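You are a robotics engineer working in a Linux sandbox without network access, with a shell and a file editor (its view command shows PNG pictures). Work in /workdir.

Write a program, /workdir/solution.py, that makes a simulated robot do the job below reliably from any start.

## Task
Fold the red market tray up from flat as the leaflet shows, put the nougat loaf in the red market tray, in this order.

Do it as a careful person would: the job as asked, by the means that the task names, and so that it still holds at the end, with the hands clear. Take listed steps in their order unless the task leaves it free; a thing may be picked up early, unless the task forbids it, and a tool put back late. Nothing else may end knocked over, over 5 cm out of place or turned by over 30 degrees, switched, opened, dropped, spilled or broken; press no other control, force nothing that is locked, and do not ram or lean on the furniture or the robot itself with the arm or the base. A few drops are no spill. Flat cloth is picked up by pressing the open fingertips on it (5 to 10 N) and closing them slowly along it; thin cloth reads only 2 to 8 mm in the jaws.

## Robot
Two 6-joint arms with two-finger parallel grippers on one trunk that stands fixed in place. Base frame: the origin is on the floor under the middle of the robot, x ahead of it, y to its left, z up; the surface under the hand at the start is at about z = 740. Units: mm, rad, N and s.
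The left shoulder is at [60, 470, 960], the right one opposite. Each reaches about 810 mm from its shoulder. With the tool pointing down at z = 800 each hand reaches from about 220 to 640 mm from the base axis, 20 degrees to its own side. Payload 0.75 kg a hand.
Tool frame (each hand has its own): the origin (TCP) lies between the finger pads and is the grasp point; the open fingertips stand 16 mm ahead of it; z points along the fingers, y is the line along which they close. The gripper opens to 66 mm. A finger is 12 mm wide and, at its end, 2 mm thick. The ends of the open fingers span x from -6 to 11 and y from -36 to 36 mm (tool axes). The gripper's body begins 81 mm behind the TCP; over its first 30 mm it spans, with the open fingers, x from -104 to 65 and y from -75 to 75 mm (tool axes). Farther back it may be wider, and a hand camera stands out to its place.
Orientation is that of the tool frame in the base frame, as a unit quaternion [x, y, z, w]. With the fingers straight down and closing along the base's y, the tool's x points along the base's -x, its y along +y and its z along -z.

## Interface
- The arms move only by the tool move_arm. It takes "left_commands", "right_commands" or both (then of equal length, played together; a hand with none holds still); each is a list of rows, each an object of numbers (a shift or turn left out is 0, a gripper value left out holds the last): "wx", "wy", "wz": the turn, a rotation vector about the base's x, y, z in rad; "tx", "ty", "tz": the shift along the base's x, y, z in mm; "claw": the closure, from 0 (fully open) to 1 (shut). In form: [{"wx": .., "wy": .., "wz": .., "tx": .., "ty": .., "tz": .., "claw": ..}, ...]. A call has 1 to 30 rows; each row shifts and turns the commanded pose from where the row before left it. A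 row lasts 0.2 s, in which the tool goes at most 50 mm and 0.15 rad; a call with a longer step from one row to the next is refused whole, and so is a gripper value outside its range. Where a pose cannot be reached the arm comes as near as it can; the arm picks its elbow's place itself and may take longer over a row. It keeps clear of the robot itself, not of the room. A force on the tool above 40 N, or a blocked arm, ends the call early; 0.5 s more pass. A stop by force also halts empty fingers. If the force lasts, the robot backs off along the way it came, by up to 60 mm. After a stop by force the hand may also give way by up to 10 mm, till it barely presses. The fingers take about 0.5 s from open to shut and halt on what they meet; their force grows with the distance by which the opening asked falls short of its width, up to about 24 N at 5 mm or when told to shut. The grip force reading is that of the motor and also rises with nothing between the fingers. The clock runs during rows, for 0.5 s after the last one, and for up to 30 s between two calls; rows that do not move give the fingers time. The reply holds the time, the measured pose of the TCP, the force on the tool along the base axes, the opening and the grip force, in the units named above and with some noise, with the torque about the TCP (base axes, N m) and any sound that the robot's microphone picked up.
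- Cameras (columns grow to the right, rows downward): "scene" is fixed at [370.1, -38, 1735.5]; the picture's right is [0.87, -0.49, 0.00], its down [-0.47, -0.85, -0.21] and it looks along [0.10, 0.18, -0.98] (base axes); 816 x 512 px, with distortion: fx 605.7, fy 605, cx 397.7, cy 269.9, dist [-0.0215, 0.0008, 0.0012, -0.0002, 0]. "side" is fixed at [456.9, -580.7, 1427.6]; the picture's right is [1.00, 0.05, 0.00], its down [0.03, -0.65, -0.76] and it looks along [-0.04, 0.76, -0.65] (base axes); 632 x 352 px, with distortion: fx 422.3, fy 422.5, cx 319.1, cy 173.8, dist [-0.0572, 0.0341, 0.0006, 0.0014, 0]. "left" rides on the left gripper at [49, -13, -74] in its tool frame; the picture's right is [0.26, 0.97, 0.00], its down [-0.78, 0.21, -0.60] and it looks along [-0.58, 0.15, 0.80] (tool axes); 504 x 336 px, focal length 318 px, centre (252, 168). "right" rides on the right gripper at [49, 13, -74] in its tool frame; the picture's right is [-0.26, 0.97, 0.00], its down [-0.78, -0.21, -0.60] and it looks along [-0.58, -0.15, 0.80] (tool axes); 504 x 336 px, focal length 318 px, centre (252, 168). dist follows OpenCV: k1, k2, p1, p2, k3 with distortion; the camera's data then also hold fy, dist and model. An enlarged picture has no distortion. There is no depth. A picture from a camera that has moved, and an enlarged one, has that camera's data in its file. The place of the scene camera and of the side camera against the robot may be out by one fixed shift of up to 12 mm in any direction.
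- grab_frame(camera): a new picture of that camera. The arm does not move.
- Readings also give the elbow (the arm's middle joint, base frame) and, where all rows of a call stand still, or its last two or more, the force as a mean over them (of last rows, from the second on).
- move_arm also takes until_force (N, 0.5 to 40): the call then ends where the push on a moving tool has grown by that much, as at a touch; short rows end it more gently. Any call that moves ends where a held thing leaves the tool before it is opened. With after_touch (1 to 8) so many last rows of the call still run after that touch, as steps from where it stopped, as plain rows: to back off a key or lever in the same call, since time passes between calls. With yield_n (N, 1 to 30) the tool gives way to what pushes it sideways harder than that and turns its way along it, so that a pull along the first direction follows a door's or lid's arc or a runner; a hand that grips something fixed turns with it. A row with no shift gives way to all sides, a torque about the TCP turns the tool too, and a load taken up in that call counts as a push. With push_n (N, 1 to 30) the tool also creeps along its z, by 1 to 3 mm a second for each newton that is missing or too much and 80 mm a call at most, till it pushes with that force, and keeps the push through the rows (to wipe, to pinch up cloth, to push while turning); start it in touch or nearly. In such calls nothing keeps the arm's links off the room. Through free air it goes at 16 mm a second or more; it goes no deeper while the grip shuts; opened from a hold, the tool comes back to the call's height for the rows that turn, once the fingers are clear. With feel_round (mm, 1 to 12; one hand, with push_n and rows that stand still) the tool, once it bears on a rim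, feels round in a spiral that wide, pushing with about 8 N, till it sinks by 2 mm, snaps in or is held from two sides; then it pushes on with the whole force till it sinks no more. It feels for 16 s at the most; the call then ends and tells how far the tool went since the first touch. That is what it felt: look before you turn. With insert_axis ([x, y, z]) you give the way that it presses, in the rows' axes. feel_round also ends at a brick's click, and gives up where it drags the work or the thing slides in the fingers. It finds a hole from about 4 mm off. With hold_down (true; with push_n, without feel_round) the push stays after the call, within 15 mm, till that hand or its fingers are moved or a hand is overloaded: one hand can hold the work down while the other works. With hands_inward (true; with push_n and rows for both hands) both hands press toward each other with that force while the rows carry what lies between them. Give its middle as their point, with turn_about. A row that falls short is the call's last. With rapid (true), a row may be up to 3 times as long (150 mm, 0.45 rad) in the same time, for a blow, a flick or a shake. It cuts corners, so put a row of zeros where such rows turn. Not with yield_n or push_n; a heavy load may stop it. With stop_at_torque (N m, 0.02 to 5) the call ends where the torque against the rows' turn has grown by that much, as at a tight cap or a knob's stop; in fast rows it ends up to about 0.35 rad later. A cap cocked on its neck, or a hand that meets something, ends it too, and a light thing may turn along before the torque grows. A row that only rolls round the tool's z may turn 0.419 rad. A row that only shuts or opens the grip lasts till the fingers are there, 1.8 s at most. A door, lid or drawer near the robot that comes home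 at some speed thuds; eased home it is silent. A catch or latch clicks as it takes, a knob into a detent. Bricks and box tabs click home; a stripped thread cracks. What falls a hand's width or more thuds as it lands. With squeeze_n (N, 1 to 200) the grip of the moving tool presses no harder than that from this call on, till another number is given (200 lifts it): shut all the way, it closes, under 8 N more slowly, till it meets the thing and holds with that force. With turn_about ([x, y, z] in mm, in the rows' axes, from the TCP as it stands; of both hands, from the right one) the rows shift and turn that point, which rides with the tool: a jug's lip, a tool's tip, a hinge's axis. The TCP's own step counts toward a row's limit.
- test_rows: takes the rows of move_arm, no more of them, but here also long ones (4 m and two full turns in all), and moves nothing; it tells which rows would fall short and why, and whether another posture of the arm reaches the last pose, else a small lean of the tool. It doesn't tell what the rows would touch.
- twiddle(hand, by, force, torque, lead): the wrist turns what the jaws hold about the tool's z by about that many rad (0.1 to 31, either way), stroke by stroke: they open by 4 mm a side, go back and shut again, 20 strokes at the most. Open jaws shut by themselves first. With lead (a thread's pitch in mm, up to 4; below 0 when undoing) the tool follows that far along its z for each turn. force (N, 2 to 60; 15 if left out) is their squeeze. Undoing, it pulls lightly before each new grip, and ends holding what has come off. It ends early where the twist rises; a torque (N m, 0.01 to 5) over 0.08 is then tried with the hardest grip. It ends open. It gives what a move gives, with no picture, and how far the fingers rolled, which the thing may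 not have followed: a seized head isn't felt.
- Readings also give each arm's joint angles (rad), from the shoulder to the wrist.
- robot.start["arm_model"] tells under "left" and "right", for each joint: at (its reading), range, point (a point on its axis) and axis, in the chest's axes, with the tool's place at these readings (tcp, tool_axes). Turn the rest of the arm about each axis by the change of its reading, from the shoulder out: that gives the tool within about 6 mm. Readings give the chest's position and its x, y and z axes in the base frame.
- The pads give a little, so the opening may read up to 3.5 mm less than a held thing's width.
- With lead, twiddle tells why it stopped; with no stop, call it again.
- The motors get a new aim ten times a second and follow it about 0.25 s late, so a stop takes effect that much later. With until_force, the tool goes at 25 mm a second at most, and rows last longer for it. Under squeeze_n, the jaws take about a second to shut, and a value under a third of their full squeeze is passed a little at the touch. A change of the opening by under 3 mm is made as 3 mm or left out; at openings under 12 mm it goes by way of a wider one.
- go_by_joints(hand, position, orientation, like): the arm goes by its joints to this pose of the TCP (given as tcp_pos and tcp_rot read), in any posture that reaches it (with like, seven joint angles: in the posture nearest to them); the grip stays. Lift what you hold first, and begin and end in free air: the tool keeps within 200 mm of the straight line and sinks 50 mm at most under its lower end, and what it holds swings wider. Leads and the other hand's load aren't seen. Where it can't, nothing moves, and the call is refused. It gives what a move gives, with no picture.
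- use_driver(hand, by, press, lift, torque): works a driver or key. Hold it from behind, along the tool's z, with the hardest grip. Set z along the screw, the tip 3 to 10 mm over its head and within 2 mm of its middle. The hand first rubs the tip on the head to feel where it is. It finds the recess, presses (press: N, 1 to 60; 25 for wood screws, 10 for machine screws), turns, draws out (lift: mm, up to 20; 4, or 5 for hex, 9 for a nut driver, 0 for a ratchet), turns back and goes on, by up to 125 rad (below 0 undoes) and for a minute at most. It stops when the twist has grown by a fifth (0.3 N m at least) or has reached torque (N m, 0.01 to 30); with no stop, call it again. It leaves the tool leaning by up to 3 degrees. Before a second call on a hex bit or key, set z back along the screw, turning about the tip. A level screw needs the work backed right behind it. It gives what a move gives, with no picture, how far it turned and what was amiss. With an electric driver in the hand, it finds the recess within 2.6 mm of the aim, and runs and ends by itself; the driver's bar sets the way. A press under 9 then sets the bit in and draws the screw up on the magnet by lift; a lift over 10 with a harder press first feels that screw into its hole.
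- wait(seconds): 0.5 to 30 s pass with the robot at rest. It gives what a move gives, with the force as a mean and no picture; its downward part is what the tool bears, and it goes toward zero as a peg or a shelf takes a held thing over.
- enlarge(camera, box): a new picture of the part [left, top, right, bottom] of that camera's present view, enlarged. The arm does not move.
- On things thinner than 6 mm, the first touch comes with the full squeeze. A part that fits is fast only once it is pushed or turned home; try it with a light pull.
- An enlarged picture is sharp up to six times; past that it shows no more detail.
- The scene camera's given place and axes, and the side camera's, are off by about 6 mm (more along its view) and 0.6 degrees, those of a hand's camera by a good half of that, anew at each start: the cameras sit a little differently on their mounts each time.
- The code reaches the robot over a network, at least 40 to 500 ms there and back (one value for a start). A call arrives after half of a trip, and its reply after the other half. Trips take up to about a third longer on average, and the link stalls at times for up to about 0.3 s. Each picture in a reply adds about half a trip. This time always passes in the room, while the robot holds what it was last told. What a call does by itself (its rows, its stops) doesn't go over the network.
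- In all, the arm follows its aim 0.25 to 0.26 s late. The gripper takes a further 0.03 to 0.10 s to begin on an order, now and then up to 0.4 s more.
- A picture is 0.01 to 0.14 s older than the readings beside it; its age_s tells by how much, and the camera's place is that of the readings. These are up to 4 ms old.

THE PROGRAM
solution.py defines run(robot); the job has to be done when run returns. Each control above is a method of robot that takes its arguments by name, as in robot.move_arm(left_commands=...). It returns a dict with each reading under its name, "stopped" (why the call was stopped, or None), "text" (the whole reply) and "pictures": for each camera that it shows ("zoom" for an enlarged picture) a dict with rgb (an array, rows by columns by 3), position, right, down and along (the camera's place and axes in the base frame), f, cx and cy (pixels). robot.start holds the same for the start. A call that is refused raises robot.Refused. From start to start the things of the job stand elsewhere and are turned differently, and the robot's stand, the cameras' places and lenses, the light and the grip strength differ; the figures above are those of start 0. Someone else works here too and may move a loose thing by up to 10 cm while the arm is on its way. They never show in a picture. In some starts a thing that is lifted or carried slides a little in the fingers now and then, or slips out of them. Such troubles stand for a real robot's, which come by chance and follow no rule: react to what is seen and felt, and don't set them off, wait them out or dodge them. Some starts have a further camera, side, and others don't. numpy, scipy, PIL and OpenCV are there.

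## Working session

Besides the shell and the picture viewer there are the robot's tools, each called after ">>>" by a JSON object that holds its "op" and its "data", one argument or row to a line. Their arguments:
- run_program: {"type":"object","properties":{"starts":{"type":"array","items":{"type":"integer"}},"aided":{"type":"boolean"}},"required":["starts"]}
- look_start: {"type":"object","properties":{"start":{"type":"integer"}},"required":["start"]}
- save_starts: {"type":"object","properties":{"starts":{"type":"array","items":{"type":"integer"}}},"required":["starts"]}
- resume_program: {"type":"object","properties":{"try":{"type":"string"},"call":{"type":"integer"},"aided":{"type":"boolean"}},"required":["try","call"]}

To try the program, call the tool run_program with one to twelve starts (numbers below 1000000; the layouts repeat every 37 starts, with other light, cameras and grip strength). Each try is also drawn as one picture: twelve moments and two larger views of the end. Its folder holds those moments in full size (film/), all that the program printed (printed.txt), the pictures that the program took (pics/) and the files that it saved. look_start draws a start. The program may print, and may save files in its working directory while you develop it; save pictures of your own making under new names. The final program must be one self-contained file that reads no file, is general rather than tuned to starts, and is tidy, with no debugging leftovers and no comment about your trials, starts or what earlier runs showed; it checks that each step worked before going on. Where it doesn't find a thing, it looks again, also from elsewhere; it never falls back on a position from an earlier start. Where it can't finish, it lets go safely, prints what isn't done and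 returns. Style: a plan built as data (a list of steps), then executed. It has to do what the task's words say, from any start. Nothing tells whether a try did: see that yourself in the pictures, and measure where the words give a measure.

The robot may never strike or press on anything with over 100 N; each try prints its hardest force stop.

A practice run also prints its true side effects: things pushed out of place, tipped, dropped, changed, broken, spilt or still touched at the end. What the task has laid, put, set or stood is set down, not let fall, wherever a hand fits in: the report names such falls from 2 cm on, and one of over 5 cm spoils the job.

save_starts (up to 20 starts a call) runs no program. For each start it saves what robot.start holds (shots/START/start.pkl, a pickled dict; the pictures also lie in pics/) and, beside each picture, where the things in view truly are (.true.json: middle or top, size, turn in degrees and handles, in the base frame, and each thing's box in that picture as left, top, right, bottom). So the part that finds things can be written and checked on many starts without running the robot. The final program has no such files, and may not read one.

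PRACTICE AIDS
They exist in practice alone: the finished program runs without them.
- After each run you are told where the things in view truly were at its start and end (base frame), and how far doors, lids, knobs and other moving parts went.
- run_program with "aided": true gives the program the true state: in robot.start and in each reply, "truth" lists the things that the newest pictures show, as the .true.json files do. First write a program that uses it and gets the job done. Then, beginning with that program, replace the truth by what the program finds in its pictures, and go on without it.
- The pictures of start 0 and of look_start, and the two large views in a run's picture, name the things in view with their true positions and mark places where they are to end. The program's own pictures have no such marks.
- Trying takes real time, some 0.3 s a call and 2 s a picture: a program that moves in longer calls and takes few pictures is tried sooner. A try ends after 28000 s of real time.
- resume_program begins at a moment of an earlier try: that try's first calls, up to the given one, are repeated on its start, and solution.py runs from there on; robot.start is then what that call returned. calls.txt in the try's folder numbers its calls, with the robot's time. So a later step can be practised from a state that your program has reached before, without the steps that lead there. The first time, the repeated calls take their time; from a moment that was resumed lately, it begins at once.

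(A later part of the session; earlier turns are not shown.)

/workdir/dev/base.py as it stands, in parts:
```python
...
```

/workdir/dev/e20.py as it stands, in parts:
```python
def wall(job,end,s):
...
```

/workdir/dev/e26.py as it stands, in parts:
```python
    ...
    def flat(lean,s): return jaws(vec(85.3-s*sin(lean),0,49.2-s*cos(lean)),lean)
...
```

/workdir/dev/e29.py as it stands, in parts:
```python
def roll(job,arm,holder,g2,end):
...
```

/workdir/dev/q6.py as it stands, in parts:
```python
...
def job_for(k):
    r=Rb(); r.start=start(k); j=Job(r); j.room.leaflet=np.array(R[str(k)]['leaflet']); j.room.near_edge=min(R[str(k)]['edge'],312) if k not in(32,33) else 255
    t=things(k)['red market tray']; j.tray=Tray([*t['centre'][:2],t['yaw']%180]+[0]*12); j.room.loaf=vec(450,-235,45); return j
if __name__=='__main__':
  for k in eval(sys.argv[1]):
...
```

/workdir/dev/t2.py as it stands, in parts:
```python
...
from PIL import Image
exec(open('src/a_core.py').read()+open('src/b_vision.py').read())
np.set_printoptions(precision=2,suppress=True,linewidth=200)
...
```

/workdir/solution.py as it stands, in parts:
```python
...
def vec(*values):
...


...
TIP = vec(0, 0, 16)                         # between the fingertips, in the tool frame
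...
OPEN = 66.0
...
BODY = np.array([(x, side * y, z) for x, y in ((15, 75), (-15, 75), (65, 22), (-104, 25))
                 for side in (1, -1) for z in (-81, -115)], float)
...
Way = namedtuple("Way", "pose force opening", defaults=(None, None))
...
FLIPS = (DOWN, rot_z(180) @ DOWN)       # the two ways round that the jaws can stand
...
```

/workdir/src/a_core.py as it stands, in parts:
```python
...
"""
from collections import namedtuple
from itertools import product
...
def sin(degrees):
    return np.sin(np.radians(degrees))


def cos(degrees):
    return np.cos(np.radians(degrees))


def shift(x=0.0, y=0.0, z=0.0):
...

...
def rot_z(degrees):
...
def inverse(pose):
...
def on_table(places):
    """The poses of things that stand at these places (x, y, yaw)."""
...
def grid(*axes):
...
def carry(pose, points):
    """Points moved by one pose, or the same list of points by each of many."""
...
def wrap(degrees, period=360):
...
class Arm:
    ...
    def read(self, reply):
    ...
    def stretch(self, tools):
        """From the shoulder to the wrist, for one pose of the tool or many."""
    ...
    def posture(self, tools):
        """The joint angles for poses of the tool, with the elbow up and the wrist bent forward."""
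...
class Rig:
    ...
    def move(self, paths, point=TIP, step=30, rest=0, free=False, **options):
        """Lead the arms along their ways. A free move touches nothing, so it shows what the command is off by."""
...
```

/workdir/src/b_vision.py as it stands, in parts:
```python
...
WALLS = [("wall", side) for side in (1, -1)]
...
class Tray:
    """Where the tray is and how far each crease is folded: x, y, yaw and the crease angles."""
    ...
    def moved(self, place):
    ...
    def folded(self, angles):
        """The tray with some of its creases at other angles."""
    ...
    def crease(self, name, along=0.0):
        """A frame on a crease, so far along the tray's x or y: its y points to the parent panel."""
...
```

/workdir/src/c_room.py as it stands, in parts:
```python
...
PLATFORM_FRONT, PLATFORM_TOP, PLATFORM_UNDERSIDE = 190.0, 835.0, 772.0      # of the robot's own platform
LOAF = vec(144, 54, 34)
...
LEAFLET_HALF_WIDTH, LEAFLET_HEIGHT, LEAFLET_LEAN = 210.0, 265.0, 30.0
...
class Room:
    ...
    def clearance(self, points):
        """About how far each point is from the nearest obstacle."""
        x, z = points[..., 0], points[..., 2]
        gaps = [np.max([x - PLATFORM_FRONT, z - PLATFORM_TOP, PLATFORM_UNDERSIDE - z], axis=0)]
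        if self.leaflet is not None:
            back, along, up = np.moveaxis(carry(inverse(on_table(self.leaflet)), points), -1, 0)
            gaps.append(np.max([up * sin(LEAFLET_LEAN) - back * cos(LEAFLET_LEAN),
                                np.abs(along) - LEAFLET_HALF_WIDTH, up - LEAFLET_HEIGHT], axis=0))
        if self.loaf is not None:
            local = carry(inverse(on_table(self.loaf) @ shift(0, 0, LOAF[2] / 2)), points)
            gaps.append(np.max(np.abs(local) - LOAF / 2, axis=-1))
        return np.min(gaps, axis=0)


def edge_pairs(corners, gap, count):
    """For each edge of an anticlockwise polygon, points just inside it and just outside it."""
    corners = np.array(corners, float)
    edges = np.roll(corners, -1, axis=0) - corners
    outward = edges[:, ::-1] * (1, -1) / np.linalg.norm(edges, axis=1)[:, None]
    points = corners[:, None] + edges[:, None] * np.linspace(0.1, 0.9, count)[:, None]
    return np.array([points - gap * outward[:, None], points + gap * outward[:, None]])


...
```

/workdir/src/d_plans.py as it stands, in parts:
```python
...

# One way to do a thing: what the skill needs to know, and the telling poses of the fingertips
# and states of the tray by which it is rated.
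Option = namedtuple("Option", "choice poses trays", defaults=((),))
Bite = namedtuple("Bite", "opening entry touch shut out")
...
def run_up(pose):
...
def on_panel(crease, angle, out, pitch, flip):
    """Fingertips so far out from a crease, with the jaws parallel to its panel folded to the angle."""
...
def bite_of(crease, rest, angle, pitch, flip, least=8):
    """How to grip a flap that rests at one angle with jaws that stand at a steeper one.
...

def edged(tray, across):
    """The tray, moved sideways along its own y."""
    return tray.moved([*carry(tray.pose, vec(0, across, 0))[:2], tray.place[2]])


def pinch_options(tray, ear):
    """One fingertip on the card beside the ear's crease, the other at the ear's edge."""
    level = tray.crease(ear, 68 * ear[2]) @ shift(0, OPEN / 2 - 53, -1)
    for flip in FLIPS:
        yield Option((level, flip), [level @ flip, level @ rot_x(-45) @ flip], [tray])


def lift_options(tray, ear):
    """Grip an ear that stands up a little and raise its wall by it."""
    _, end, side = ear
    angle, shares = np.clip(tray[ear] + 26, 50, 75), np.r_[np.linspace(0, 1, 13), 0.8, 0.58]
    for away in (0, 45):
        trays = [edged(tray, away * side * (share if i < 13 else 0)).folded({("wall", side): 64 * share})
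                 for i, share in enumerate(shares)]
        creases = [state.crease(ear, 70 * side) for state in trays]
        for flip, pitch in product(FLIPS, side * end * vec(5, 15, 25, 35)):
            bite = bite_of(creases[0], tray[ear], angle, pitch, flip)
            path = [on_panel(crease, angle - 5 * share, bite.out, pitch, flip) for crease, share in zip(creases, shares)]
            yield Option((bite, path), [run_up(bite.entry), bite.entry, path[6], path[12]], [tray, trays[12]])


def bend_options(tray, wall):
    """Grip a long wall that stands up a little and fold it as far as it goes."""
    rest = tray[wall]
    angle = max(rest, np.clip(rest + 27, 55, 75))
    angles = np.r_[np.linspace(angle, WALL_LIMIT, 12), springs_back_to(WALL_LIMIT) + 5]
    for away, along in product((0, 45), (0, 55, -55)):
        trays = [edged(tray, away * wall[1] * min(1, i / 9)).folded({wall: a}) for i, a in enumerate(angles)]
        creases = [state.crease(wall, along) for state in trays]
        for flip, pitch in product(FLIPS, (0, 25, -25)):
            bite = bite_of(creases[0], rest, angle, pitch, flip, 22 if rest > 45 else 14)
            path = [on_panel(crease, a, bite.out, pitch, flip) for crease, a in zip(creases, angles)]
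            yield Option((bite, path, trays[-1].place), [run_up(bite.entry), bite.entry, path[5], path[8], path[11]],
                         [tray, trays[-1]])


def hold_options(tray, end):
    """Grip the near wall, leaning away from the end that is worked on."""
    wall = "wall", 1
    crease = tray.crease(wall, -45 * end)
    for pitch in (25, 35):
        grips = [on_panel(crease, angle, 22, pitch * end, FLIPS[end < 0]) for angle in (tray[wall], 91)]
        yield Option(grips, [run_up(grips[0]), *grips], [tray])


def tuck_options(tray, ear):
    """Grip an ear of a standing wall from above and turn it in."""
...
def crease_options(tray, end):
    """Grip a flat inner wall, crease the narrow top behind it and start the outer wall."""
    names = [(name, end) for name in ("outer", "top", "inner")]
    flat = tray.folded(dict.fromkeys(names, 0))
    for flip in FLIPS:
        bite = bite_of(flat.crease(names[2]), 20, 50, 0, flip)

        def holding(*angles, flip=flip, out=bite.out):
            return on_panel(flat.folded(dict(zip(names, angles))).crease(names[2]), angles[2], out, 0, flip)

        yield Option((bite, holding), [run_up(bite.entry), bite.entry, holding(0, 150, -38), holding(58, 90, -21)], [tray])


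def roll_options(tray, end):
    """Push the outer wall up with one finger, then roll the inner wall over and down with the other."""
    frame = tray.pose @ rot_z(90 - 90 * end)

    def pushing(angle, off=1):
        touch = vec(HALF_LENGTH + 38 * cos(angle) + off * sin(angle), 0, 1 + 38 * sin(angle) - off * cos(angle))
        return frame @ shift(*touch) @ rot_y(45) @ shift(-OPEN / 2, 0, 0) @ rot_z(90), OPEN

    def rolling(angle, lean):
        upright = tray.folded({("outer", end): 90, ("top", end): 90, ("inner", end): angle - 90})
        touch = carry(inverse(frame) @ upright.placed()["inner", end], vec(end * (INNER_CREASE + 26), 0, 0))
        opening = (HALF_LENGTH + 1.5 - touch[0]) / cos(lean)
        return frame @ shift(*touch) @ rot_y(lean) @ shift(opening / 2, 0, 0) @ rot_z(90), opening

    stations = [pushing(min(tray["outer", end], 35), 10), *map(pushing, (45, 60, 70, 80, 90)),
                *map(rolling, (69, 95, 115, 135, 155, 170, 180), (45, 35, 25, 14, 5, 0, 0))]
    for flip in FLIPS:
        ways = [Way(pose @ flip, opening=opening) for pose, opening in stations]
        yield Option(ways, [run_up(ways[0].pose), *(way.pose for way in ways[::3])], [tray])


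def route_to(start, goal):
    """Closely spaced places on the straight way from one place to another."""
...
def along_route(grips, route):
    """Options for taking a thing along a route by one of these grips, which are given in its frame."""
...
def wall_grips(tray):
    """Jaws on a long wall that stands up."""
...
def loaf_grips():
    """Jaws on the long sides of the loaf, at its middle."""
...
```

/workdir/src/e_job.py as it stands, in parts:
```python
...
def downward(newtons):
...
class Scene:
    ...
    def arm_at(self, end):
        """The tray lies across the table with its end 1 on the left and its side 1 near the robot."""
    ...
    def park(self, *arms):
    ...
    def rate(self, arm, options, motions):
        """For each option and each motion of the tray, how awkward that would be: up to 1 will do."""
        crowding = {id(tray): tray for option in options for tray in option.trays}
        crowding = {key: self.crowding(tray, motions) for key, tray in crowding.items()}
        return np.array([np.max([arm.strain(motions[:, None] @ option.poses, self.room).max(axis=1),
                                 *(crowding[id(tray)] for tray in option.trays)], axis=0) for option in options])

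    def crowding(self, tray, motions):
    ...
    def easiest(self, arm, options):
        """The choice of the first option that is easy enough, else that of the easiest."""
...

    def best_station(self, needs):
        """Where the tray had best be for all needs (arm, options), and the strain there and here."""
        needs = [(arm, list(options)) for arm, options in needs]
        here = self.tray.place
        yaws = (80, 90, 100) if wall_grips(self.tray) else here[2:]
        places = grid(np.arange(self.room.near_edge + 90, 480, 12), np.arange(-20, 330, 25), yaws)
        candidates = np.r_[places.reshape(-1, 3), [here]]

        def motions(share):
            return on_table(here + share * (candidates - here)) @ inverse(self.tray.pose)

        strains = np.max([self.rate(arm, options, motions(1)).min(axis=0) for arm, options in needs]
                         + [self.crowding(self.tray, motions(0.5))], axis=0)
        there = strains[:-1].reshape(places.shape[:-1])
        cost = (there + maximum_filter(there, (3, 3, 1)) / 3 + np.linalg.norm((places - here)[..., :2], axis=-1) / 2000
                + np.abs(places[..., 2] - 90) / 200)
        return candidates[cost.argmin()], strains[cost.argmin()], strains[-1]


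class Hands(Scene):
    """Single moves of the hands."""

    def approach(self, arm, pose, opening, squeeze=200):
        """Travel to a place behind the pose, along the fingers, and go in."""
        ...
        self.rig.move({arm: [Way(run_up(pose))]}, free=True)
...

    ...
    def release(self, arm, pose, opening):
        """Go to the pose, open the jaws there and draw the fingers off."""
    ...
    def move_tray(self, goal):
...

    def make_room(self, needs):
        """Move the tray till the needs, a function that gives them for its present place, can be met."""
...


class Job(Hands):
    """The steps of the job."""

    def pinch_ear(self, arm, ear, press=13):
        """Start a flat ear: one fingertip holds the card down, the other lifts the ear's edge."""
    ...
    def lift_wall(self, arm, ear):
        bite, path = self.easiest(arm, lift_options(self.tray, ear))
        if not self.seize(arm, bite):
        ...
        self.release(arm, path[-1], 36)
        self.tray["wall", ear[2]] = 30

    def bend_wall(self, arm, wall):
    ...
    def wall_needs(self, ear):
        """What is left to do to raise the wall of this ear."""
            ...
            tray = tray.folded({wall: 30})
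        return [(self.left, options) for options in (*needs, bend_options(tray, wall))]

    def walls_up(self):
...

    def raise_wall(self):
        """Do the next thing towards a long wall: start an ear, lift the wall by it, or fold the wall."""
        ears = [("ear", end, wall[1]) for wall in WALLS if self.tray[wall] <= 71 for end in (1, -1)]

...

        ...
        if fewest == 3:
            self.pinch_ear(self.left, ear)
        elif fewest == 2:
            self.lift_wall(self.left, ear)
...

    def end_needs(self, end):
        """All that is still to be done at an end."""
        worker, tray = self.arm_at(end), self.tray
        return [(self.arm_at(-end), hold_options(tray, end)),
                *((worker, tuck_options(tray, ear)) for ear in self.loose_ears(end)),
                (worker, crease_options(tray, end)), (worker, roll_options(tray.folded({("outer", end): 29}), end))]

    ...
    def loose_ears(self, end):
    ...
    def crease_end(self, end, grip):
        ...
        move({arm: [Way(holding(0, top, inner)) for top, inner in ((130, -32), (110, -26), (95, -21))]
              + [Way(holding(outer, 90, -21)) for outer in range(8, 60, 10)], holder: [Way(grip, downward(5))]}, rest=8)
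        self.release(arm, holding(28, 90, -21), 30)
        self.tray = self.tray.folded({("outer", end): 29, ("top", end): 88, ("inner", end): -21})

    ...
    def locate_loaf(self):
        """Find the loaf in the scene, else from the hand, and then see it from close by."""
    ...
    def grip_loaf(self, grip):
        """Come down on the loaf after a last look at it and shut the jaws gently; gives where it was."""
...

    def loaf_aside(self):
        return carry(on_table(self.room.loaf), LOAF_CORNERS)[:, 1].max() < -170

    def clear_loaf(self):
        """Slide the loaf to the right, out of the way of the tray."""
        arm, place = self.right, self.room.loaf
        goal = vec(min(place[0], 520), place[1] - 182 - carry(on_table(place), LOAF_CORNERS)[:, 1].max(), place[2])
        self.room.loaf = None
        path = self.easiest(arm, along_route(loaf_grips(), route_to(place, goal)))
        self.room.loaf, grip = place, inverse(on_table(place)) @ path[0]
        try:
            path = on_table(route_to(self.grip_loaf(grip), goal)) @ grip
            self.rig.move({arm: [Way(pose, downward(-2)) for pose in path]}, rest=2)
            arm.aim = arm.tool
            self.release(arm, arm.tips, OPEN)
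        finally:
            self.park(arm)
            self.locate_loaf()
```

```bash
cd /workdir && cat > dev/q7.py <<'E'
__name__='x'; exec(open('/workdir/dev/q6.py').read())
j=job_for(8); j.room.loaf=None
for x in (350,390):
  j.tray=Tray([x,0,90]+[0]*12).folded({w:77 for w in WALLS})
  for yaw in (80,90,100,110):
    ys=np.arange(-60,100,20); M=on_table([(x,y,yaw) for y in ys])@inverse(j.tray.pose); print(x,yaw,ys)
    for n,(arm,o) in zip('hold near far crease roll'.split(),j.end_needs(-1)): print('   ',n.ljust(6),j.rate(arm,list(o),M).min(axis=0))
for k in (28,25,6):
    j=job_for(k)
    for e,s in product((1,-1),(1,-1)): print(k,e,s,[(g[:2].astype(int).tolist(),round(float(t),2)) for g,t,h in (j.best_station([n]) for n in j.wall_needs(('ear',e,s)))])
E
python3 dev/q7.py
```

```text
350 80 [-60 -40 -20   0  20  40  60  80]
    hold   [1.05 1.1  1.09 1.06 1.03 1.   0.96 0.92]
    near   [1.35 1.35 1.35 1.35 1.35 1.35 1.35 1.35]
    far    [0.22 0.17 0.29 0.47 0.65 0.84 1.03 1.22]
    crease [0.97 0.91 1.02 1.22 1.43 1.63 1.84 2.05]
    roll   [0.92 0.94 0.96 0.97 0.96 0.95 0.98 1.02]
350 90 [-60 -40 -20   0  20  40  60  80]
    hold   [1.16 1.16 1.22 1.27 1.23 1.21 1.24 1.25]
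    near   [1.15 1.15 1.15 1.15 1.15 1.15 1.15 1.15]
    far    [0.22 0.36 0.5  0.65 0.81 0.99 1.18 1.37]
    crease [0.59 0.79 0.99 1.19 1.4  1.6  1.81 2.02]
    roll   [0.6  0.58 0.62 0.65 0.68 0.71 0.74 0.77]
350 100 [-60 -40 -20   0  20  40  60  80]
    hold   [1.46 1.46 1.46 1.46 1.46 1.46 1.46 1.46]
    near   [0.82 0.76 0.77 0.78 0.78 0.79 0.8  0.8 ]
    far    [0.55 0.69 0.84 0.99 1.15 1.31 1.47 1.64]
    crease [0.55 0.75 0.95 1.15 1.36 1.57 1.78 1.99]
    roll   [0.47 0.44 0.4  0.42 0.45 0.49 0.68 0.88]
350 110 [-60 -40 -20   0  20  40  60  80]
    hold   [1.62 1.62 1.62 1.62 1.62 1.62 1.62 1.62]
    near   [0.86 0.81 0.75 0.7  0.63 0.57 0.56 0.76]
    far    [0.87 1.01 1.16 1.32 1.47 1.64 1.8  1.98]
    crease [0.5  0.7  0.9  1.11 1.31 1.52 1.73 1.94]
    roll   [0.33 0.3  0.26 0.27 0.45 0.63 0.82 1.02]
390 80 [-60 -40 -20   0  20  40  60  80]
    hold   [0.94 0.99 1.01 0.99 0.96 0.94 0.91 0.87]
    near   [1.09 1.07 1.05 1.03 1.02 1.   0.99 1.03]
    far    [0.28 0.44 0.61 0.78 0.95 1.13 1.31 1.5 ]
    crease [0.9  1.09 1.28 1.47 1.67 1.87 2.07 2.27]
    roll   [0.73 0.75 0.77 0.81 0.85 0.88 0.92 0.95]
390 90 [-60 -40 -20   0  20  40  60  80]
    hold   [1.01 1.07 1.13 1.18 1.18 1.14 1.1  1.05]
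    near   [0.88 0.89 0.9  0.91 0.92 0.93 0.93 0.98]
    far    [0.6  0.74 0.87 1.01 1.16 1.31 1.47 1.65]
    crease [0.86 1.05 1.24 1.44 1.64 1.84 2.04 2.24]
    roll   [0.49 0.52 0.55 0.58 0.61 0.65 0.84 1.03]
390 100 [-60 -40 -20   0  20  40  60  80]
    hold   [1.07 1.06 1.11 1.18 1.24 1.31 1.36 1.42]
    near   [0.77 0.71 0.65 0.67 0.68 0.69 0.77 0.97]
    far    [0.93 1.07 1.21 1.35 1.5  1.65 1.81 1.97]
    crease [0.81 1.01 1.2  1.4  1.6  1.8  2.   2.2 ]
    roll   [0.35 0.31 0.31 0.42 0.6  0.78 0.96 1.15]
390 110 [-60 -40 -20   0  20  40  60  80]
    hold   [1.02 1.01 1.   1.05 1.12 1.18 1.24 1.3 ]
    near   [0.79 0.74 0.69 0.63 0.57 0.63 0.82 1.02]
    far    [1.24 1.38 1.52 1.67 1.82 1.98 2.14 2.3 ]
    crease [0.76 0.95 1.15 1.35 1.55 1.75 1.95 2.16]
    roll   [0.2  0.24 0.41 0.58 0.75 0.93 1.11 1.29]
28 1 1 [([426, 230], 0.76), ([474, 5], 1.51), ([438, 305], 0.4)]
28 1 -1 [([438, 130], 0.76), ([474, -20], 1.11), ([450, 305], 0.16)]
28 -1 1 [([354, 205], 0.76), ([342, 305], 1.68), ([438, 305], 0.4)]
28 -1 -1 [([342, 80], 0.78), ([342, 280], 1.11), ([450, 305], 0.16)]
25 1 1 [([474, 280], 0.76), ([474, 30], 1.37), ([450, 205], 0.17)]
25 1 -1 [([438, 280], 0.76), ([462, 30], 1.07), ([390, 80], 0.2)]
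25 -1 1 [([306, 105], 1.21), ([330, 305], 1.15), ([450, 205], 0.17)]
25 -1 -1 [([438, 305], 0.87), ([306, 305], 1.32), ([390, 80], 0.2)]
6 1 1 [([400, 105], 0.76), ([460, -20], 1.49), ([352, 255], 0.63)]
6 1 -1 [([316, 80], 0.76), ([424, 5], 1.08), ([328, 30], 0.5)]
6 -1 1 [([304, 80], 1.22), ([340, 305], 1.01), ([364, 180], 0.71)]
6 -1 -1 [([388, 180], 1.07), ([280, 305], 1.3), ([328, 30], 0.5)]
```

```bash
cd /workdir && cat > dev/q8.py <<'E'
__name__='x'; exec(open('/workdir/dev/q6.py').read())
def terms(arm,poses,room):
    tools=np.array(poses)@shift(*-TIP); reach=np.linalg.norm(arm.stretch(tools),axis=-1); q=np.degrees(arm.posture(tools)); body=carry(tools,BODY)
    return np.c_[reach,q[:,3:],room.clearance(body).min(-1),body[...,2].min(-1)-740].round().astype(int)
j=job_for(28); j.room.leaflet=None
for yaw in (110,130,150,170):
  for e,s in ((1,-1),(-1,1),(-1,-1)):
    j.tray=Tray([400,150,yaw]+[0]*12).folded({('ear',e,s):24}); o=list(lift_options(j.tray,('ear',e,s)))
    g,t,h=j.best_station([(j.left,o)]); j.tray=j.tray.moved(g); o=list(lift_options(j.tray,('ear',e,s))); r=j.rate(j.left,o,np.eye(4)[None])[:,0]; i=r.argmin()
    print(yaw,e,s,g[:2],'%.2f'%t,i,terms(j.left,o[i].poses,j.room)[1:].tolist())
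E
python3 dev/q8.py
```

```text
110 1 -1 [426. 280.] 0.76 15 [[483, 37, 84, -23, 231, 16], [401, 46, 53, -46, 202, 63], [317, 92, 30, -108, 160, 57]]
110 -1 1 [366. 305.] 0.72 11 [[501, -38, 86, 89, 41, 22], [501, -17, 85, 59, 75, 63], [534, 2, 98, 31, 114, 35]]
110 -1 -1 [342. 305.] 1.55 0 [[589, -15, 110, 61, 184, 38], [541, -33, 94, 91, 168, 40], [535, -49, 99, 122, 119, -1]]
130 1 -1 [438.  30.] 1.06 3 [[405, 76, 52, 165, 131, 22], [367, 80, 18, 155, 88, 63], [348, -112, 18, -17, 49, 35]]
130 -1 1 [342. 305.] 1.12 3 [[553, -30, 101, 91, 96, 22], [535, -11, 94, 66, 134, 63], [557, 8, 103, 40, 192, 35]]
130 -1 -1 [342. 305.] 1.68 0 [[599, -8, 117, 71, 231, 38], [568, -26, 105, 97, 216, 40], [576, -43, 113, 120, 178, -1]]
150 1 -1 [474. 180.] 1.10 3 [[315, 88, 49, 148, 99, 22], [281, 120, 17, 119, 73, 63], [278, -118, 26, 0, 46, 35]]
150 -1 1 [342. 305.] 1.59 4 [[591, 1, 113, -83, 176, 38], [578, 19, 112, -105, 203, 40], [600, 38, 128, -121, 239, -1]]
150 -1 -1 [342. 305.] 1.58 0 [[590, -1, 113, 83, 290, 38], [578, -19, 112, 106, 245, 40], [600, -38, 128, 121, 223, -1]]
170 1 -1 [474. -20.] 1.11 5 [[375, -114, 20, -116, 44, 35], [460, -60, 47, 173, 48, 50], [538, -59, 78, 147, 40, 18]]
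170 -1 1 [342. 305.] 1.68 4 [[599, 9, 116, -71, 183, 38], [567, 27, 105, -97, 233, 40], [575, 43, 113, -120, 278, -1]]
170 -1 -1 [342. 280.] 1.11 3 [[553, 32, 100, 91, 284, 16], [540, 12, 94, 116, 261, 63], [567, -6, 105, 142, 252, 57]]
```

```bash
cd /workdir && python3 - <<'E'
s=open('src/d_plans.py').read()
s=s.replace('''# One way to do a thing: what the skill needs to know, and the telling poses of the fingertips
# and states of the tray by which it is rated.
Option = namedtuple("Option", "choice poses trays", defaults=((),))''','''# One way to do a thing: what the skill needs to know, the telling poses of the fingertips and
# states of the tray by which it is rated, and what counts against it beyond these.
Option = namedtuple("Option", "choice poses trays handicap", defaults=((), 0.0))''')
old=s[s.index('def edged('):s.index('def pinch_options')]
s=s.replace(old,'''def edged(tray, across, turned=0.0):
    """The tray, turned and moved along its own y."""
    return tray.moved([*carry(tray.pose @ rot_z(turned), vec(0, across, 0))[:2], tray.place[2] + turned])


''')
old=s[s.index('def lift_options('):s.index('def bend_options')]
s=s.replace(old,'''def lift_options(tray, ear):
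    """Grip an ear that stands up a little, turn the blank by it if that helps, and raise its wall."""
    _, end, side = ear
    angle, shares = np.clip(tray[ear] + 26, 50, 75), np.r_[0, np.linspace(0, 1, 13), 0.8, 0.58]
    for turned, away in product((0, -35, 35), (0, 45)):
        trays = [edged(tray, away * side * share * (i < 14), turned * (i > 0)).folded({("wall", side): 64 * share})
                 for i, share in enumerate(shares)]
        creases = [state.crease(ear, 70 * side) for state in trays]
        for flip, pitch in product(FLIPS, side * end * vec(5, 15, 25, 35)):
            bite = bite_of(creases[0], tray[ear], angle, pitch, flip)
            path = [on_panel(crease, angle - 5 * share, bite.out, pitch, flip) for crease, share in zip(creases, shares)]
            yield Option((bite, path, trays[-1].place), [run_up(bite.entry), bite.entry, *path[1:14:4]],
                         [tray, trays[1], trays[13]], abs(turned) / 250 + away / 900)


''')
s=s.replace('''                         [tray, trays[-1]])''','''                         [tray, trays[-1]], away / 900 + abs(along) / 1000)''')
s=s.replace("for angle in (tray[wall], 91)]","for angle in (max(tray[wall], 84), 91)]")
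s=s.replace("holding(58, 90, -21)]","holding(46, 90, -21)]")
s=s.replace("stations = [pushing(min(tray[\"outer\", end], 35), 10), *map(pushing, (45, 60, 70, 80, 90)),","stations = [pushing(min(tray[\"outer\", end], 35), 10), *map(pushing, (40, 60, 70, 80, 90)),")
open('src/d_plans.py','w').write(s)
s=open('src/e_job.py').read()
s=s.replace('''                                 *(crowding[id(tray)] for tray in option.trays)], axis=0) for option in options])''','''                                 *(crowding[id(tray)] for tray in option.trays)], axis=0) + option.handicap
                         for option in options])''')
s=s.replace('''        bite, path = self.easiest(arm, lift_options(self.tray, ear))''','''        bite, path, place = self.easiest(arm, lift_options(self.tray, ear))''').replace('''        self.tray["wall", ear[2]] = 30
''','''        self.tray = self.tray.moved(place).folded({("wall", ear[2]): 30})
''')
s=s.replace("for outer in range(8, 60, 10)]","for outer in range(6, 50, 10)]").replace("holding(28, 90, -21), 30)","holding(21, 90, -21), 30)").replace('("outer", end): 29, ("top", end): 88','("outer", end): 21, ("top", end): 88').replace('tray.folded({("outer", end): 29})','tray.folded({("outer", end): 21})')
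s=s.replace("np.arange(-20, 330, 25)","np.arange(-45, 330, 25)")
old=s[s.index('    def loaf_aside('):]
s=s.replace(old,'''    def loaf_aside(self):
        x, y, _ = carry(on_table(self.room.loaf), np.r_[LOAF_CORNERS, (LOAF_CORNERS + np.roll(LOAF_CORNERS, 1, 0)) / 2]).T
        return np.all((y < -232) | (y < -160) & (x > 470))

    def clear_loaf(self):
        """Slide the loaf to the right, out of the way of the tray."""
        arm, place = self.right, self.room.loaf
        goal = vec(512, -245, place[2] + wrap(90 - place[2], 180))
        self.room.loaf = None
        path = self.easiest(arm, along_route(loaf_grips(), route_to(place, goal)))
        self.room.loaf, grip = place, inverse(on_table(place)) @ path[0]
        try:
            path = on_table(route_to(self.grip_loaf(grip), goal)) @ grip
            self.rig.move({arm: [Way(pose, downward(-2)) for pose in path]}, rest=2)
            arm.aim = arm.tool
            self.release(arm, arm.tips, OPEN)
        finally:
            self.park(arm)
            self.locate_loaf()
''')
open('src/e_job.py','w').write(s)
E
sed -i 's/j.room.loaf=vec(450,-235,45)/j.room.loaf=vec(512,-245,90)/' dev/q6.py; python3 dev/q6.py '[31,20,8,28,25,6]'
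```

```text
31 yaw  92 | 1st e+1 s-1 (280,305) 0.95 | 2nd e-1 s+1 (400,255,100) 1.14 | end-1 (388,-45,90) 0.89 [3.61] | end+1 (364,30,90) 0.97 [1.37] 31s
20 yaw  76 | 1st e+1 s-1 (280,305) 0.92 | 2nd e-1 s+1 (412,280,90) 1.19 | end-1 (388,-45,90) 0.89 [3.92] | end+1 (364,130,90) 0.92 [1.63] 31s
 8 yaw  56 | 1st e+1 s+1 (474,255) 0.76 | 2nd e+1 s-1 (402,255,100) 1.02 | end-1 (402,-45,90) 0.86 [3.62] | end+1 (414,105,90) 0.79 [1.46] 14s
28 yaw 170 | 1st e+1 s-1 (474,105) 1.30 | 2nd e+1 s+1 (474,305,80) 0.76 | end-1 (390,-45,90) 0.89 [4.50] | end+1 (414,105,90) 0.79 [1.39] 21s
25 yaw 132 | 1st e+1 s-1 (438,305) 0.76 | 2nd e+1 s+1 (474,305,80) 0.76 | end-1 (390,-45,90) 0.89 [4.50] | end+1 (414,105,90) 0.79 [1.39] 26s
 6 yaw 127 | 1st e+1 s-1 (352,205) 0.90 | 2nd e+1 s+1 (448,305,80) 0.87 | end-1 (388,-45,90) 0.89 [4.36] | end+1 (388,80,90) 0.87 [1.37] 30s
```

```bash
cd /workdir && python3 - <<'E'
s=open('src/c_room.py').read()
old=s[s.index("        x, z = points[..., 0]"):s.index("def edge_pairs")]
s=s.replace(old,'''        flat = np.float32(points).reshape(-1, 3).T

        def seen_from(place):
            pose = np.float32(inverse(on_table(place)))
            return pose[:3, :3] @ flat + pose[:3, 3:]

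        gaps = np.maximum(flat[0] - PLATFORM_FRONT, np.maximum(flat[2] - PLATFORM_TOP, PLATFORM_UNDERSIDE - flat[2]))
        if self.leaflet is not None:
            back, along, up = seen_from(self.leaflet)
            beside = np.maximum(np.abs(along) - LEAFLET_HALF_WIDTH, up - LEAFLET_HEIGHT)
            gaps = np.minimum(gaps, np.maximum(up * sin(LEAFLET_LEAN) - back * cos(LEAFLET_LEAN), beside))
        if self.loaf is not None:
            x, y, up = np.abs(seen_from(self.loaf))
            gaps = np.minimum(gaps, np.maximum(np.maximum(x - LOAF[0] / 2, y - LOAF[1] / 2), up - LOAF[2]))
        return gaps.reshape(points.shape[:-1])


''')
open('src/c_room.py','w').write(s)
s=open('src/e_job.py').read()
old=s[s.index("    def best_station("):s.index("class Hands(Scene)")]
s=s.replace(old,'''    def stations(self):
        """A grid of places to which the tray might be moved; only a standing wall lets it be turned."""
        yaws = (80, 90, 100) if wall_grips(self.tray) else self.tray.place[2:]
        return grid(np.arange(self.room.near_edge + 90, 480, 14), np.arange(-50, 330, 35), yaws)

    def strain_at(self, places, needs):
        """How awkward it would be with the tray at each of these places to meet all needs (arm, options)."""
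        motions = on_table(places.reshape(-1, 3)) @ inverse(self.tray.pose)
        strains = [self.rate(arm, list(options), motions).min(axis=0) for arm, options in needs]
        return np.max(strains, axis=0).reshape(places.shape[:-1])

    def best_station(self, needs, later):
        """Where the tray had best be for the needs, and if possible for later ones; and the strain there."""
        places, here = self.stations(), self.tray.place
        halfway = on_table((places + here).reshape(-1, 3) / 2) @ inverse(self.tray.pose)
        strains = np.maximum(self.strain_at(places, needs), self.crowding(self.tray, halfway).reshape(places.shape[:-1]))
        cost = (np.maximum(strains, 0.8) + maximum_filter(strains, (3, 1, 1)) / 3
                + np.linalg.norm((places - here)[..., :2], axis=-1) / 2000 + np.abs(places[..., 2] - 90) / 200)
        if later:
            cost += np.minimum(self.strain_at(places, later), 1.2) / 2
        return places.reshape(-1, 3)[cost.argmin()], strains.flat[cost.argmin()]


''')
old=s[s.index("    def make_room("):s.index("class Job(Hands)")]
s=s.replace(old,'''    def make_room(self, list_needs, now=None):
        """Move the tray till so many of the needs, which are listed anew for each place of it, can be met."""
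        for _ in range(4):
            needs = list_needs()
            here = self.strain_at(self.tray.place, needs[:now])
            if here < 0.97 and self.tray.place[0] > self.room.near_edge + 75:
                return
            goal, there = self.best_station(needs[:now], needs[now or len(needs):])
            if here < there + 0.08 and self.tray.place[0] > self.room.near_edge + 75:
                return
            self.move_tray(goal)


''')
s=s.replace('''        return [(self.left, options) for options in (*needs, bend_options(tray, wall))]''','''        return [(self.left, list(options)) for options in (*needs, bend_options(tray, wall))]''')
s=s.replace('''        return [(self.arm_at(-end), hold_options(tray, end)),
                *((worker, tuck_options(tray, ear)) for ear in self.loose_ears(end)),
                (worker, crease_options(tray, end)), (worker, roll_options(tray.folded({("outer", end): 21}), end))]''','''        work = [*(tuck_options(tray, ear) for ear in self.loose_ears(end)), crease_options(tray, end),
                roll_options(tray.folded({("outer", end): 21}), end)]
        return [(self.arm_at(-end), list(hold_options(tray, end))), *((worker, list(options)) for options in work)]''')
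old=s[s.index("        ears = [(\"ear\", end, wall[1])"):s.index("            self.pinch_ear(self.left, ear)")]
s=s.replace(old,'''        ear = self.next_ear()
        wall, left_to_do = ("wall", ear[2]), len(self.wall_needs(ear))
        self.make_room(lambda: self.wall_needs(ear), 1)
        if left_to_do == 3:
''').replace("elif fewest == 2","elif left_to_do == 2")
s=s.replace('''    def raise_wall(self):''','''    def next_ear(self):
        """The ear by which to go on: the one furthest along, or else the first that is easy, the far wall first."""
        ears = [("ear", end, side) for side in (-1, 1) for end in (1, -1) if self.tray["wall", side] <= 71]
        needs = {ear: self.wall_needs(ear) for ear in ears}
        strains = {}
        for ear in ears:
            if len(needs[ear]) < 3:
                strains[ear] = len(needs[ear]) - 9
        for ear in ears:
            if min(strains.values(), default=9) > 0.95:
                strains[ear] = max(self.strain_at(self.stations(), [need]).min() for need in needs[ear])
        return min(strains, key=strains.get)

    def raise_wall(self):''')
open('src/e_job.py','w').write(s)
s=open('src/a_core.py').read()
s=s.replace("return np.sin(np.radians(degrees))","return math.sin(math.radians(degrees))").replace("return np.cos(np.radians(degrees))","return math.cos(math.radians(degrees))").replace("from collections import","import math\nfrom collections import")
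open('src/a_core.py','w').write(s)
s=open('dev/q6.py').read()
s=s[:s.index("if __name__")]+'''def dry(k):
    j=job_for(k); t0=time.time(); out=['%2d yaw %3d'%(k,j.tray.place[2])]
    def mv(goal): j.tray=j.tray.moved(goal); out.append('->(%d,%d,%d)'%tuple(goal))
    j.move_tray=mv; j.look=lambda *a:None
    def op(name,opts,ch):
        o=list(opts); r=j.rate(j.left,o,np.eye(4)[None])[:,0]; i=np.maximum(r,.75).argmin(); out.append('%s%.2f'%(name,r[i]-o[i].handicap))
        if not name.startswith('P'): j.tray=j.tray.moved(o[i].choice[2])
        j.tray=j.tray.folded(ch)
    j.pinch_ear=lambda a,e:op('P%+d%+d '%e[1:],pinch_options(j.tray,e),{e:24})
    j.lift_wall=lambda a,e:op('L',lift_options(j.tray,e),{('wall',e[2]):30})
    j.bend_wall=lambda a,w:op('B',bend_options(j.tray,w),{w:77})
    while j.walls_up()<2: j.raise_wall()
    for e in(-1,1): j.make_room(lambda:j.end_needs(e)); out.append('E%.2f'%j.strain_at(j.tray.place,j.end_needs(e)))
    print(*out,'%.0fs'%(time.time()-t0),flush=True)
if __name__=='__main__':
    for k in eval(sys.argv[1]): dry(k)
'''
open('dev/q6.py','w').write(s)
E
export OMP_NUM_THREADS=1 OPENBLAS_NUM_THREADS=1; (python3 dev/q6.py 'range(0,37,2)' > /tmp/a.txt &  python3 dev/q6.py 'range(1,37,2)' > /tmp/b.txt; wait); sort -n /tmp/a.txt /tmp/b.txt
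```

```text
 0 yaw  83 P+1+1 0.76 ->(474,300,83) L0.84 B0.52 P+1-1 0.76 L0.79 ->(362,300,100) B0.77 ->(390,-50,90) E0.89 ->(418,90,90) E0.70 22s
 1 yaw 100 ->(346,195,100) P+1-1 0.76 L0.67 ->(346,300,65) B0.87 P+1+1 0.87 L0.92 ->(472,265,90) B0.50 ->(402,-50,90) E0.85 ->(416,90,90) E0.71 20s
 2 yaw  82 P+1+1 0.76 L0.92 ->(474,300,82) B0.51 P+1-1 0.76 L0.91 ->(390,300,100) B0.94 ->(390,-50,90) E0.89 ->(418,90,90) E0.70 20s
 3 yaw 129 ->(426,300,129) P+1-1 0.76 L0.60 ->(398,300,94) B1.10 P+1+1 0.88 ->(468,300,80) L0.74 B0.45 ->(398,-50,90) E0.86 ->(398,90,90) E0.73 20s
 4 yaw  13 ->(450,300,13) P-1-1 0.76 L0.81 B0.81 ->(478,300,80) P+1+1 0.76 L0.72 B0.52 ->(408,-50,90) E0.83 ->(408,90,90) E0.72 20s
 5 yaw  57 ->(294,265,57) P+1-1 0.76 L0.67 B0.73 P+1+1 0.81 L0.92 ->(476,300,90) B0.63 ->(392,-50,90) E0.88 ->(406,90,90) E0.72 20s
 6 yaw 127 ->(350,195,127) P+1-1 0.76 L0.76 ->(280,300,92) B0.50 ->(434,300,80) P+1+1 0.76 L0.92 ->(434,230,100) B0.75 ->(392,-50,90) E0.88 ->(392,90,90) E0.74 27s
 7 yaw  84 ->(308,265,84) P+1-1 0.76 L0.63 B0.54 P+1+1 0.93 ->(462,300,80) L0.79 B0.72 ->(392,-50,90) E0.88 ->(406,90,90) E0.72 24s
 8 yaw  56 P+1+1 0.76 ->(444,300,56) L0.58 B0.69 P+1-1 0.76 ->(402,300,100) L0.71 B1.05 ->(402,-50,90) E0.85 ->(402,90,90) E0.73 27s
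 9 yaw  65 ->(354,300,65) P+1-1 0.76 L0.67 B0.94 P+1+1 0.85 L0.92 ->(466,300,90) B0.53 ->(396,-50,90) E0.87 ->(410,90,90) E0.72 22s
10 yaw  98 P+1-1 0.76 ->(322,195,98) L0.89 B0.81 ->(378,160,90) P+1+1 0.76 ->(406,300,80) L0.93 ->(420,300,100) B0.77 ->(392,-50,90) E0.88 ->(378,90,90) E0.76 29s
11 yaw 103 ->(346,300,103) P+1-1 0.76 L0.53 B0.90 P+1+1 0.89 L0.92 ->(472,300,90) B0.59 ->(402,-50,90) E0.85 ->(416,90,90) E0.71 21s
12 yaw  66 P+1-1 0.76 ->(350,125,66) L0.80 ->(350,300,66) B0.92 P+1+1 0.86 L0.92 ->(476,300,90) B0.63 ->(392,-50,90) E0.88 ->(406,90,90) E0.72 22s
13 yaw  94 P+1-1 0.80 L0.95 ->(316,300,94) B0.68 ->(470,300,80) P+1+1 0.76 L0.73 B0.44 ->(400,-50,90) E0.86 ->(414,90,90) E0.71 22s
14 yaw  89 ->(324,300,89) P+1-1 0.76 L0.61 B0.47 P+1+1 0.94 ->(478,300,80) L0.72 B0.52 ->(394,-50,90) E0.87 ->(408,90,90) E0.72 23s
15 yaw  90 P+1-1 0.76 L0.83 ->(302,300,90) B0.54 ->(470,300,80) P+1+1 0.76 L0.73 B0.44 ->(400,-50,90) E0.86 ->(414,90,90) E0.71 23s
16 yaw  87 ->(308,300,87) P+1-1 0.76 L0.69 B0.61 ->(420,230,90) P+1+1 0.76 L1.14 B0.94 ->(392,-50,90) E0.88 ->(406,90,90) E0.72 27s
17 yaw 106 ->(346,195,106) P+1-1 0.76 L0.56 ->(346,300,71) B0.93 P+1+1 0.91 ->(472,300,80) L0.73 B0.46 ->(402,-50,90) E0.85 ->(416,90,90) E0.71 22s
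18 yaw 118 ->(364,300,118) P+1-1 0.76 L0.44 ->(294,300,83) B0.50 ->(476,300,80) P+1+1 0.76 L0.72 B0.50 ->(392,-50,90) E0.88 ->(406,90,90) E0.72 24s
19 yaw  87 ->(330,300,87) P+1-1 0.76 L0.72 B0.55 P+1+1 0.91 ->(470,300,80) L0.73 B0.71 ->(400,-50,90) E0.86 ->(414,90,90) E0.71 22s
20 yaw  76 P+1-1 0.76 ->(280,265,76) L0.93 B0.60 ->(378,160,90) P+1+1 0.76 ->(406,300,80) L0.93 ->(420,300,90) B1.13 ->(392,-50,90) E0.88 ->(364,90,90) E0.79 29s
21 yaw  98 ->(470,265,98) P-1+1 0.76 L0.73 B0.69 P+1-1 0.76 ->(386,300,90) L0.56 ->(386,300,100) B0.95 ->(386,-50,80) E0.78 ->(414,90,90) E0.78 22s
22 yaw  98 ->(362,230,98) P+1-1 0.76 L0.76 B0.89 P+1+1 0.91 ->(474,300,80) L0.72 B0.48 ->(390,-50,90) E0.89 ->(418,90,90) E0.70 19s
23 yaw  61 ->(310,265,61) P+1-1 0.76 L0.67 B0.81 P+1+1 0.79 L0.92 ->(478,300,90) B0.65 ->(394,-50,90) E0.87 ->(408,90,90) E0.72 22s
24 yaw  66 ->(330,300,66) P+1-1 0.76 L0.67 B0.76 P+1+1 0.92 L0.94 ->(470,265,90) B0.46 ->(400,-50,90) E0.86 ->(414,90,90) E0.71 16s
25 yaw 132 P+1-1 0.76 L0.58 ->(320,300,97) B0.69 ->(474,300,80) P+1+1 0.76 L0.72 B0.48 ->(390,-50,90) E0.89 ->(418,90,90) E0.70 20s
26 yaw  83 P+1+1 0.76 ->(478,300,83) L0.82 B0.56 P+1-1 0.76 L0.83 ->(366,265,100) B0.88 ->(394,-50,90) E0.87 ->(408,90,90) E0.72 19s
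27 yaw  75 ->(294,300,75) P+1-1 0.76 L0.65 B0.50 P+1+1 0.95 ->(462,300,80) L0.79 B0.48 ->(392,-50,90) E0.88 ->(406,90,90) E0.72 20s
28 yaw 170 ->(342,90,170) P-1-1 0.79 ->(342,300,170) L1.10 B0.64 ->(468,300,80) P+1+1 0.76 L0.74 B0.45 ->(398,-50,90) E0.86 ->(398,90,90) E0.73 23s
29 yaw  42 ->(302,300,42) P+1-1 0.76 L0.78 B0.65 P+1+1 0.76 ->(470,300,80) L0.73 B0.44 ->(400,-50,90) E0.86 ->(414,90,90) E0.71 20s
30 yaw 108 ->(350,160,108) P+1-1 0.76 L0.62 ->(350,300,73) B0.80 P+1+1 0.77 L0.92 ->(476,300,90) B0.63 ->(392,-50,90) E0.88 ->(406,90,90) E0.72 20s
31 yaw  92 P+1-1 0.76 ->(322,265,92) L0.75 ->(280,160,92) B0.70 ->(378,125,90) P-1+1 0.81 ->(378,300,100) L0.92 ->(420,125,100) B0.92 ->(392,-50,90) E0.83 ->(378,20,90) E0.94 31s
32 yaw  91 ->(345,300,91) P+1-1 0.76 L0.74 B0.68 ->(471,300,80) P+1+1 0.76 L0.73 B0.45 ->(401,-50,90) E0.85 ->(415,90,90) E0.71 20s
33 yaw  48 ->(359,300,48) P-1-1 0.76 L0.83 B0.89 P+1+1 0.76 L0.55 B0.75 ->(401,-50,90) E0.85 ->(401,90,90) E0.73 19s
34 yaw  73 ->(338,300,73) P+1-1 0.76 L0.67 B0.87 P+1+1 0.94 ->(478,300,80) L0.72 B0.52 ->(394,-50,90) E0.87 ->(408,90,90) E0.72 16s
35 yaw  92 ->(354,300,92) P+1-1 0.76 L0.58 B0.76 ->(466,300,80) P+1+1 0.76 L0.76 B0.46 ->(396,-50,90) E0.87 ->(410,90,90) E0.72 20s
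36 yaw 108 ->(354,195,108) P+1-1 0.76 L0.56 ->(354,300,73) B0.85 P+1+1 0.90 ->(466,300,80) L0.76 B0.46 ->(396,-50,90) E0.87 ->(410,90,90) E0.72 18s
```

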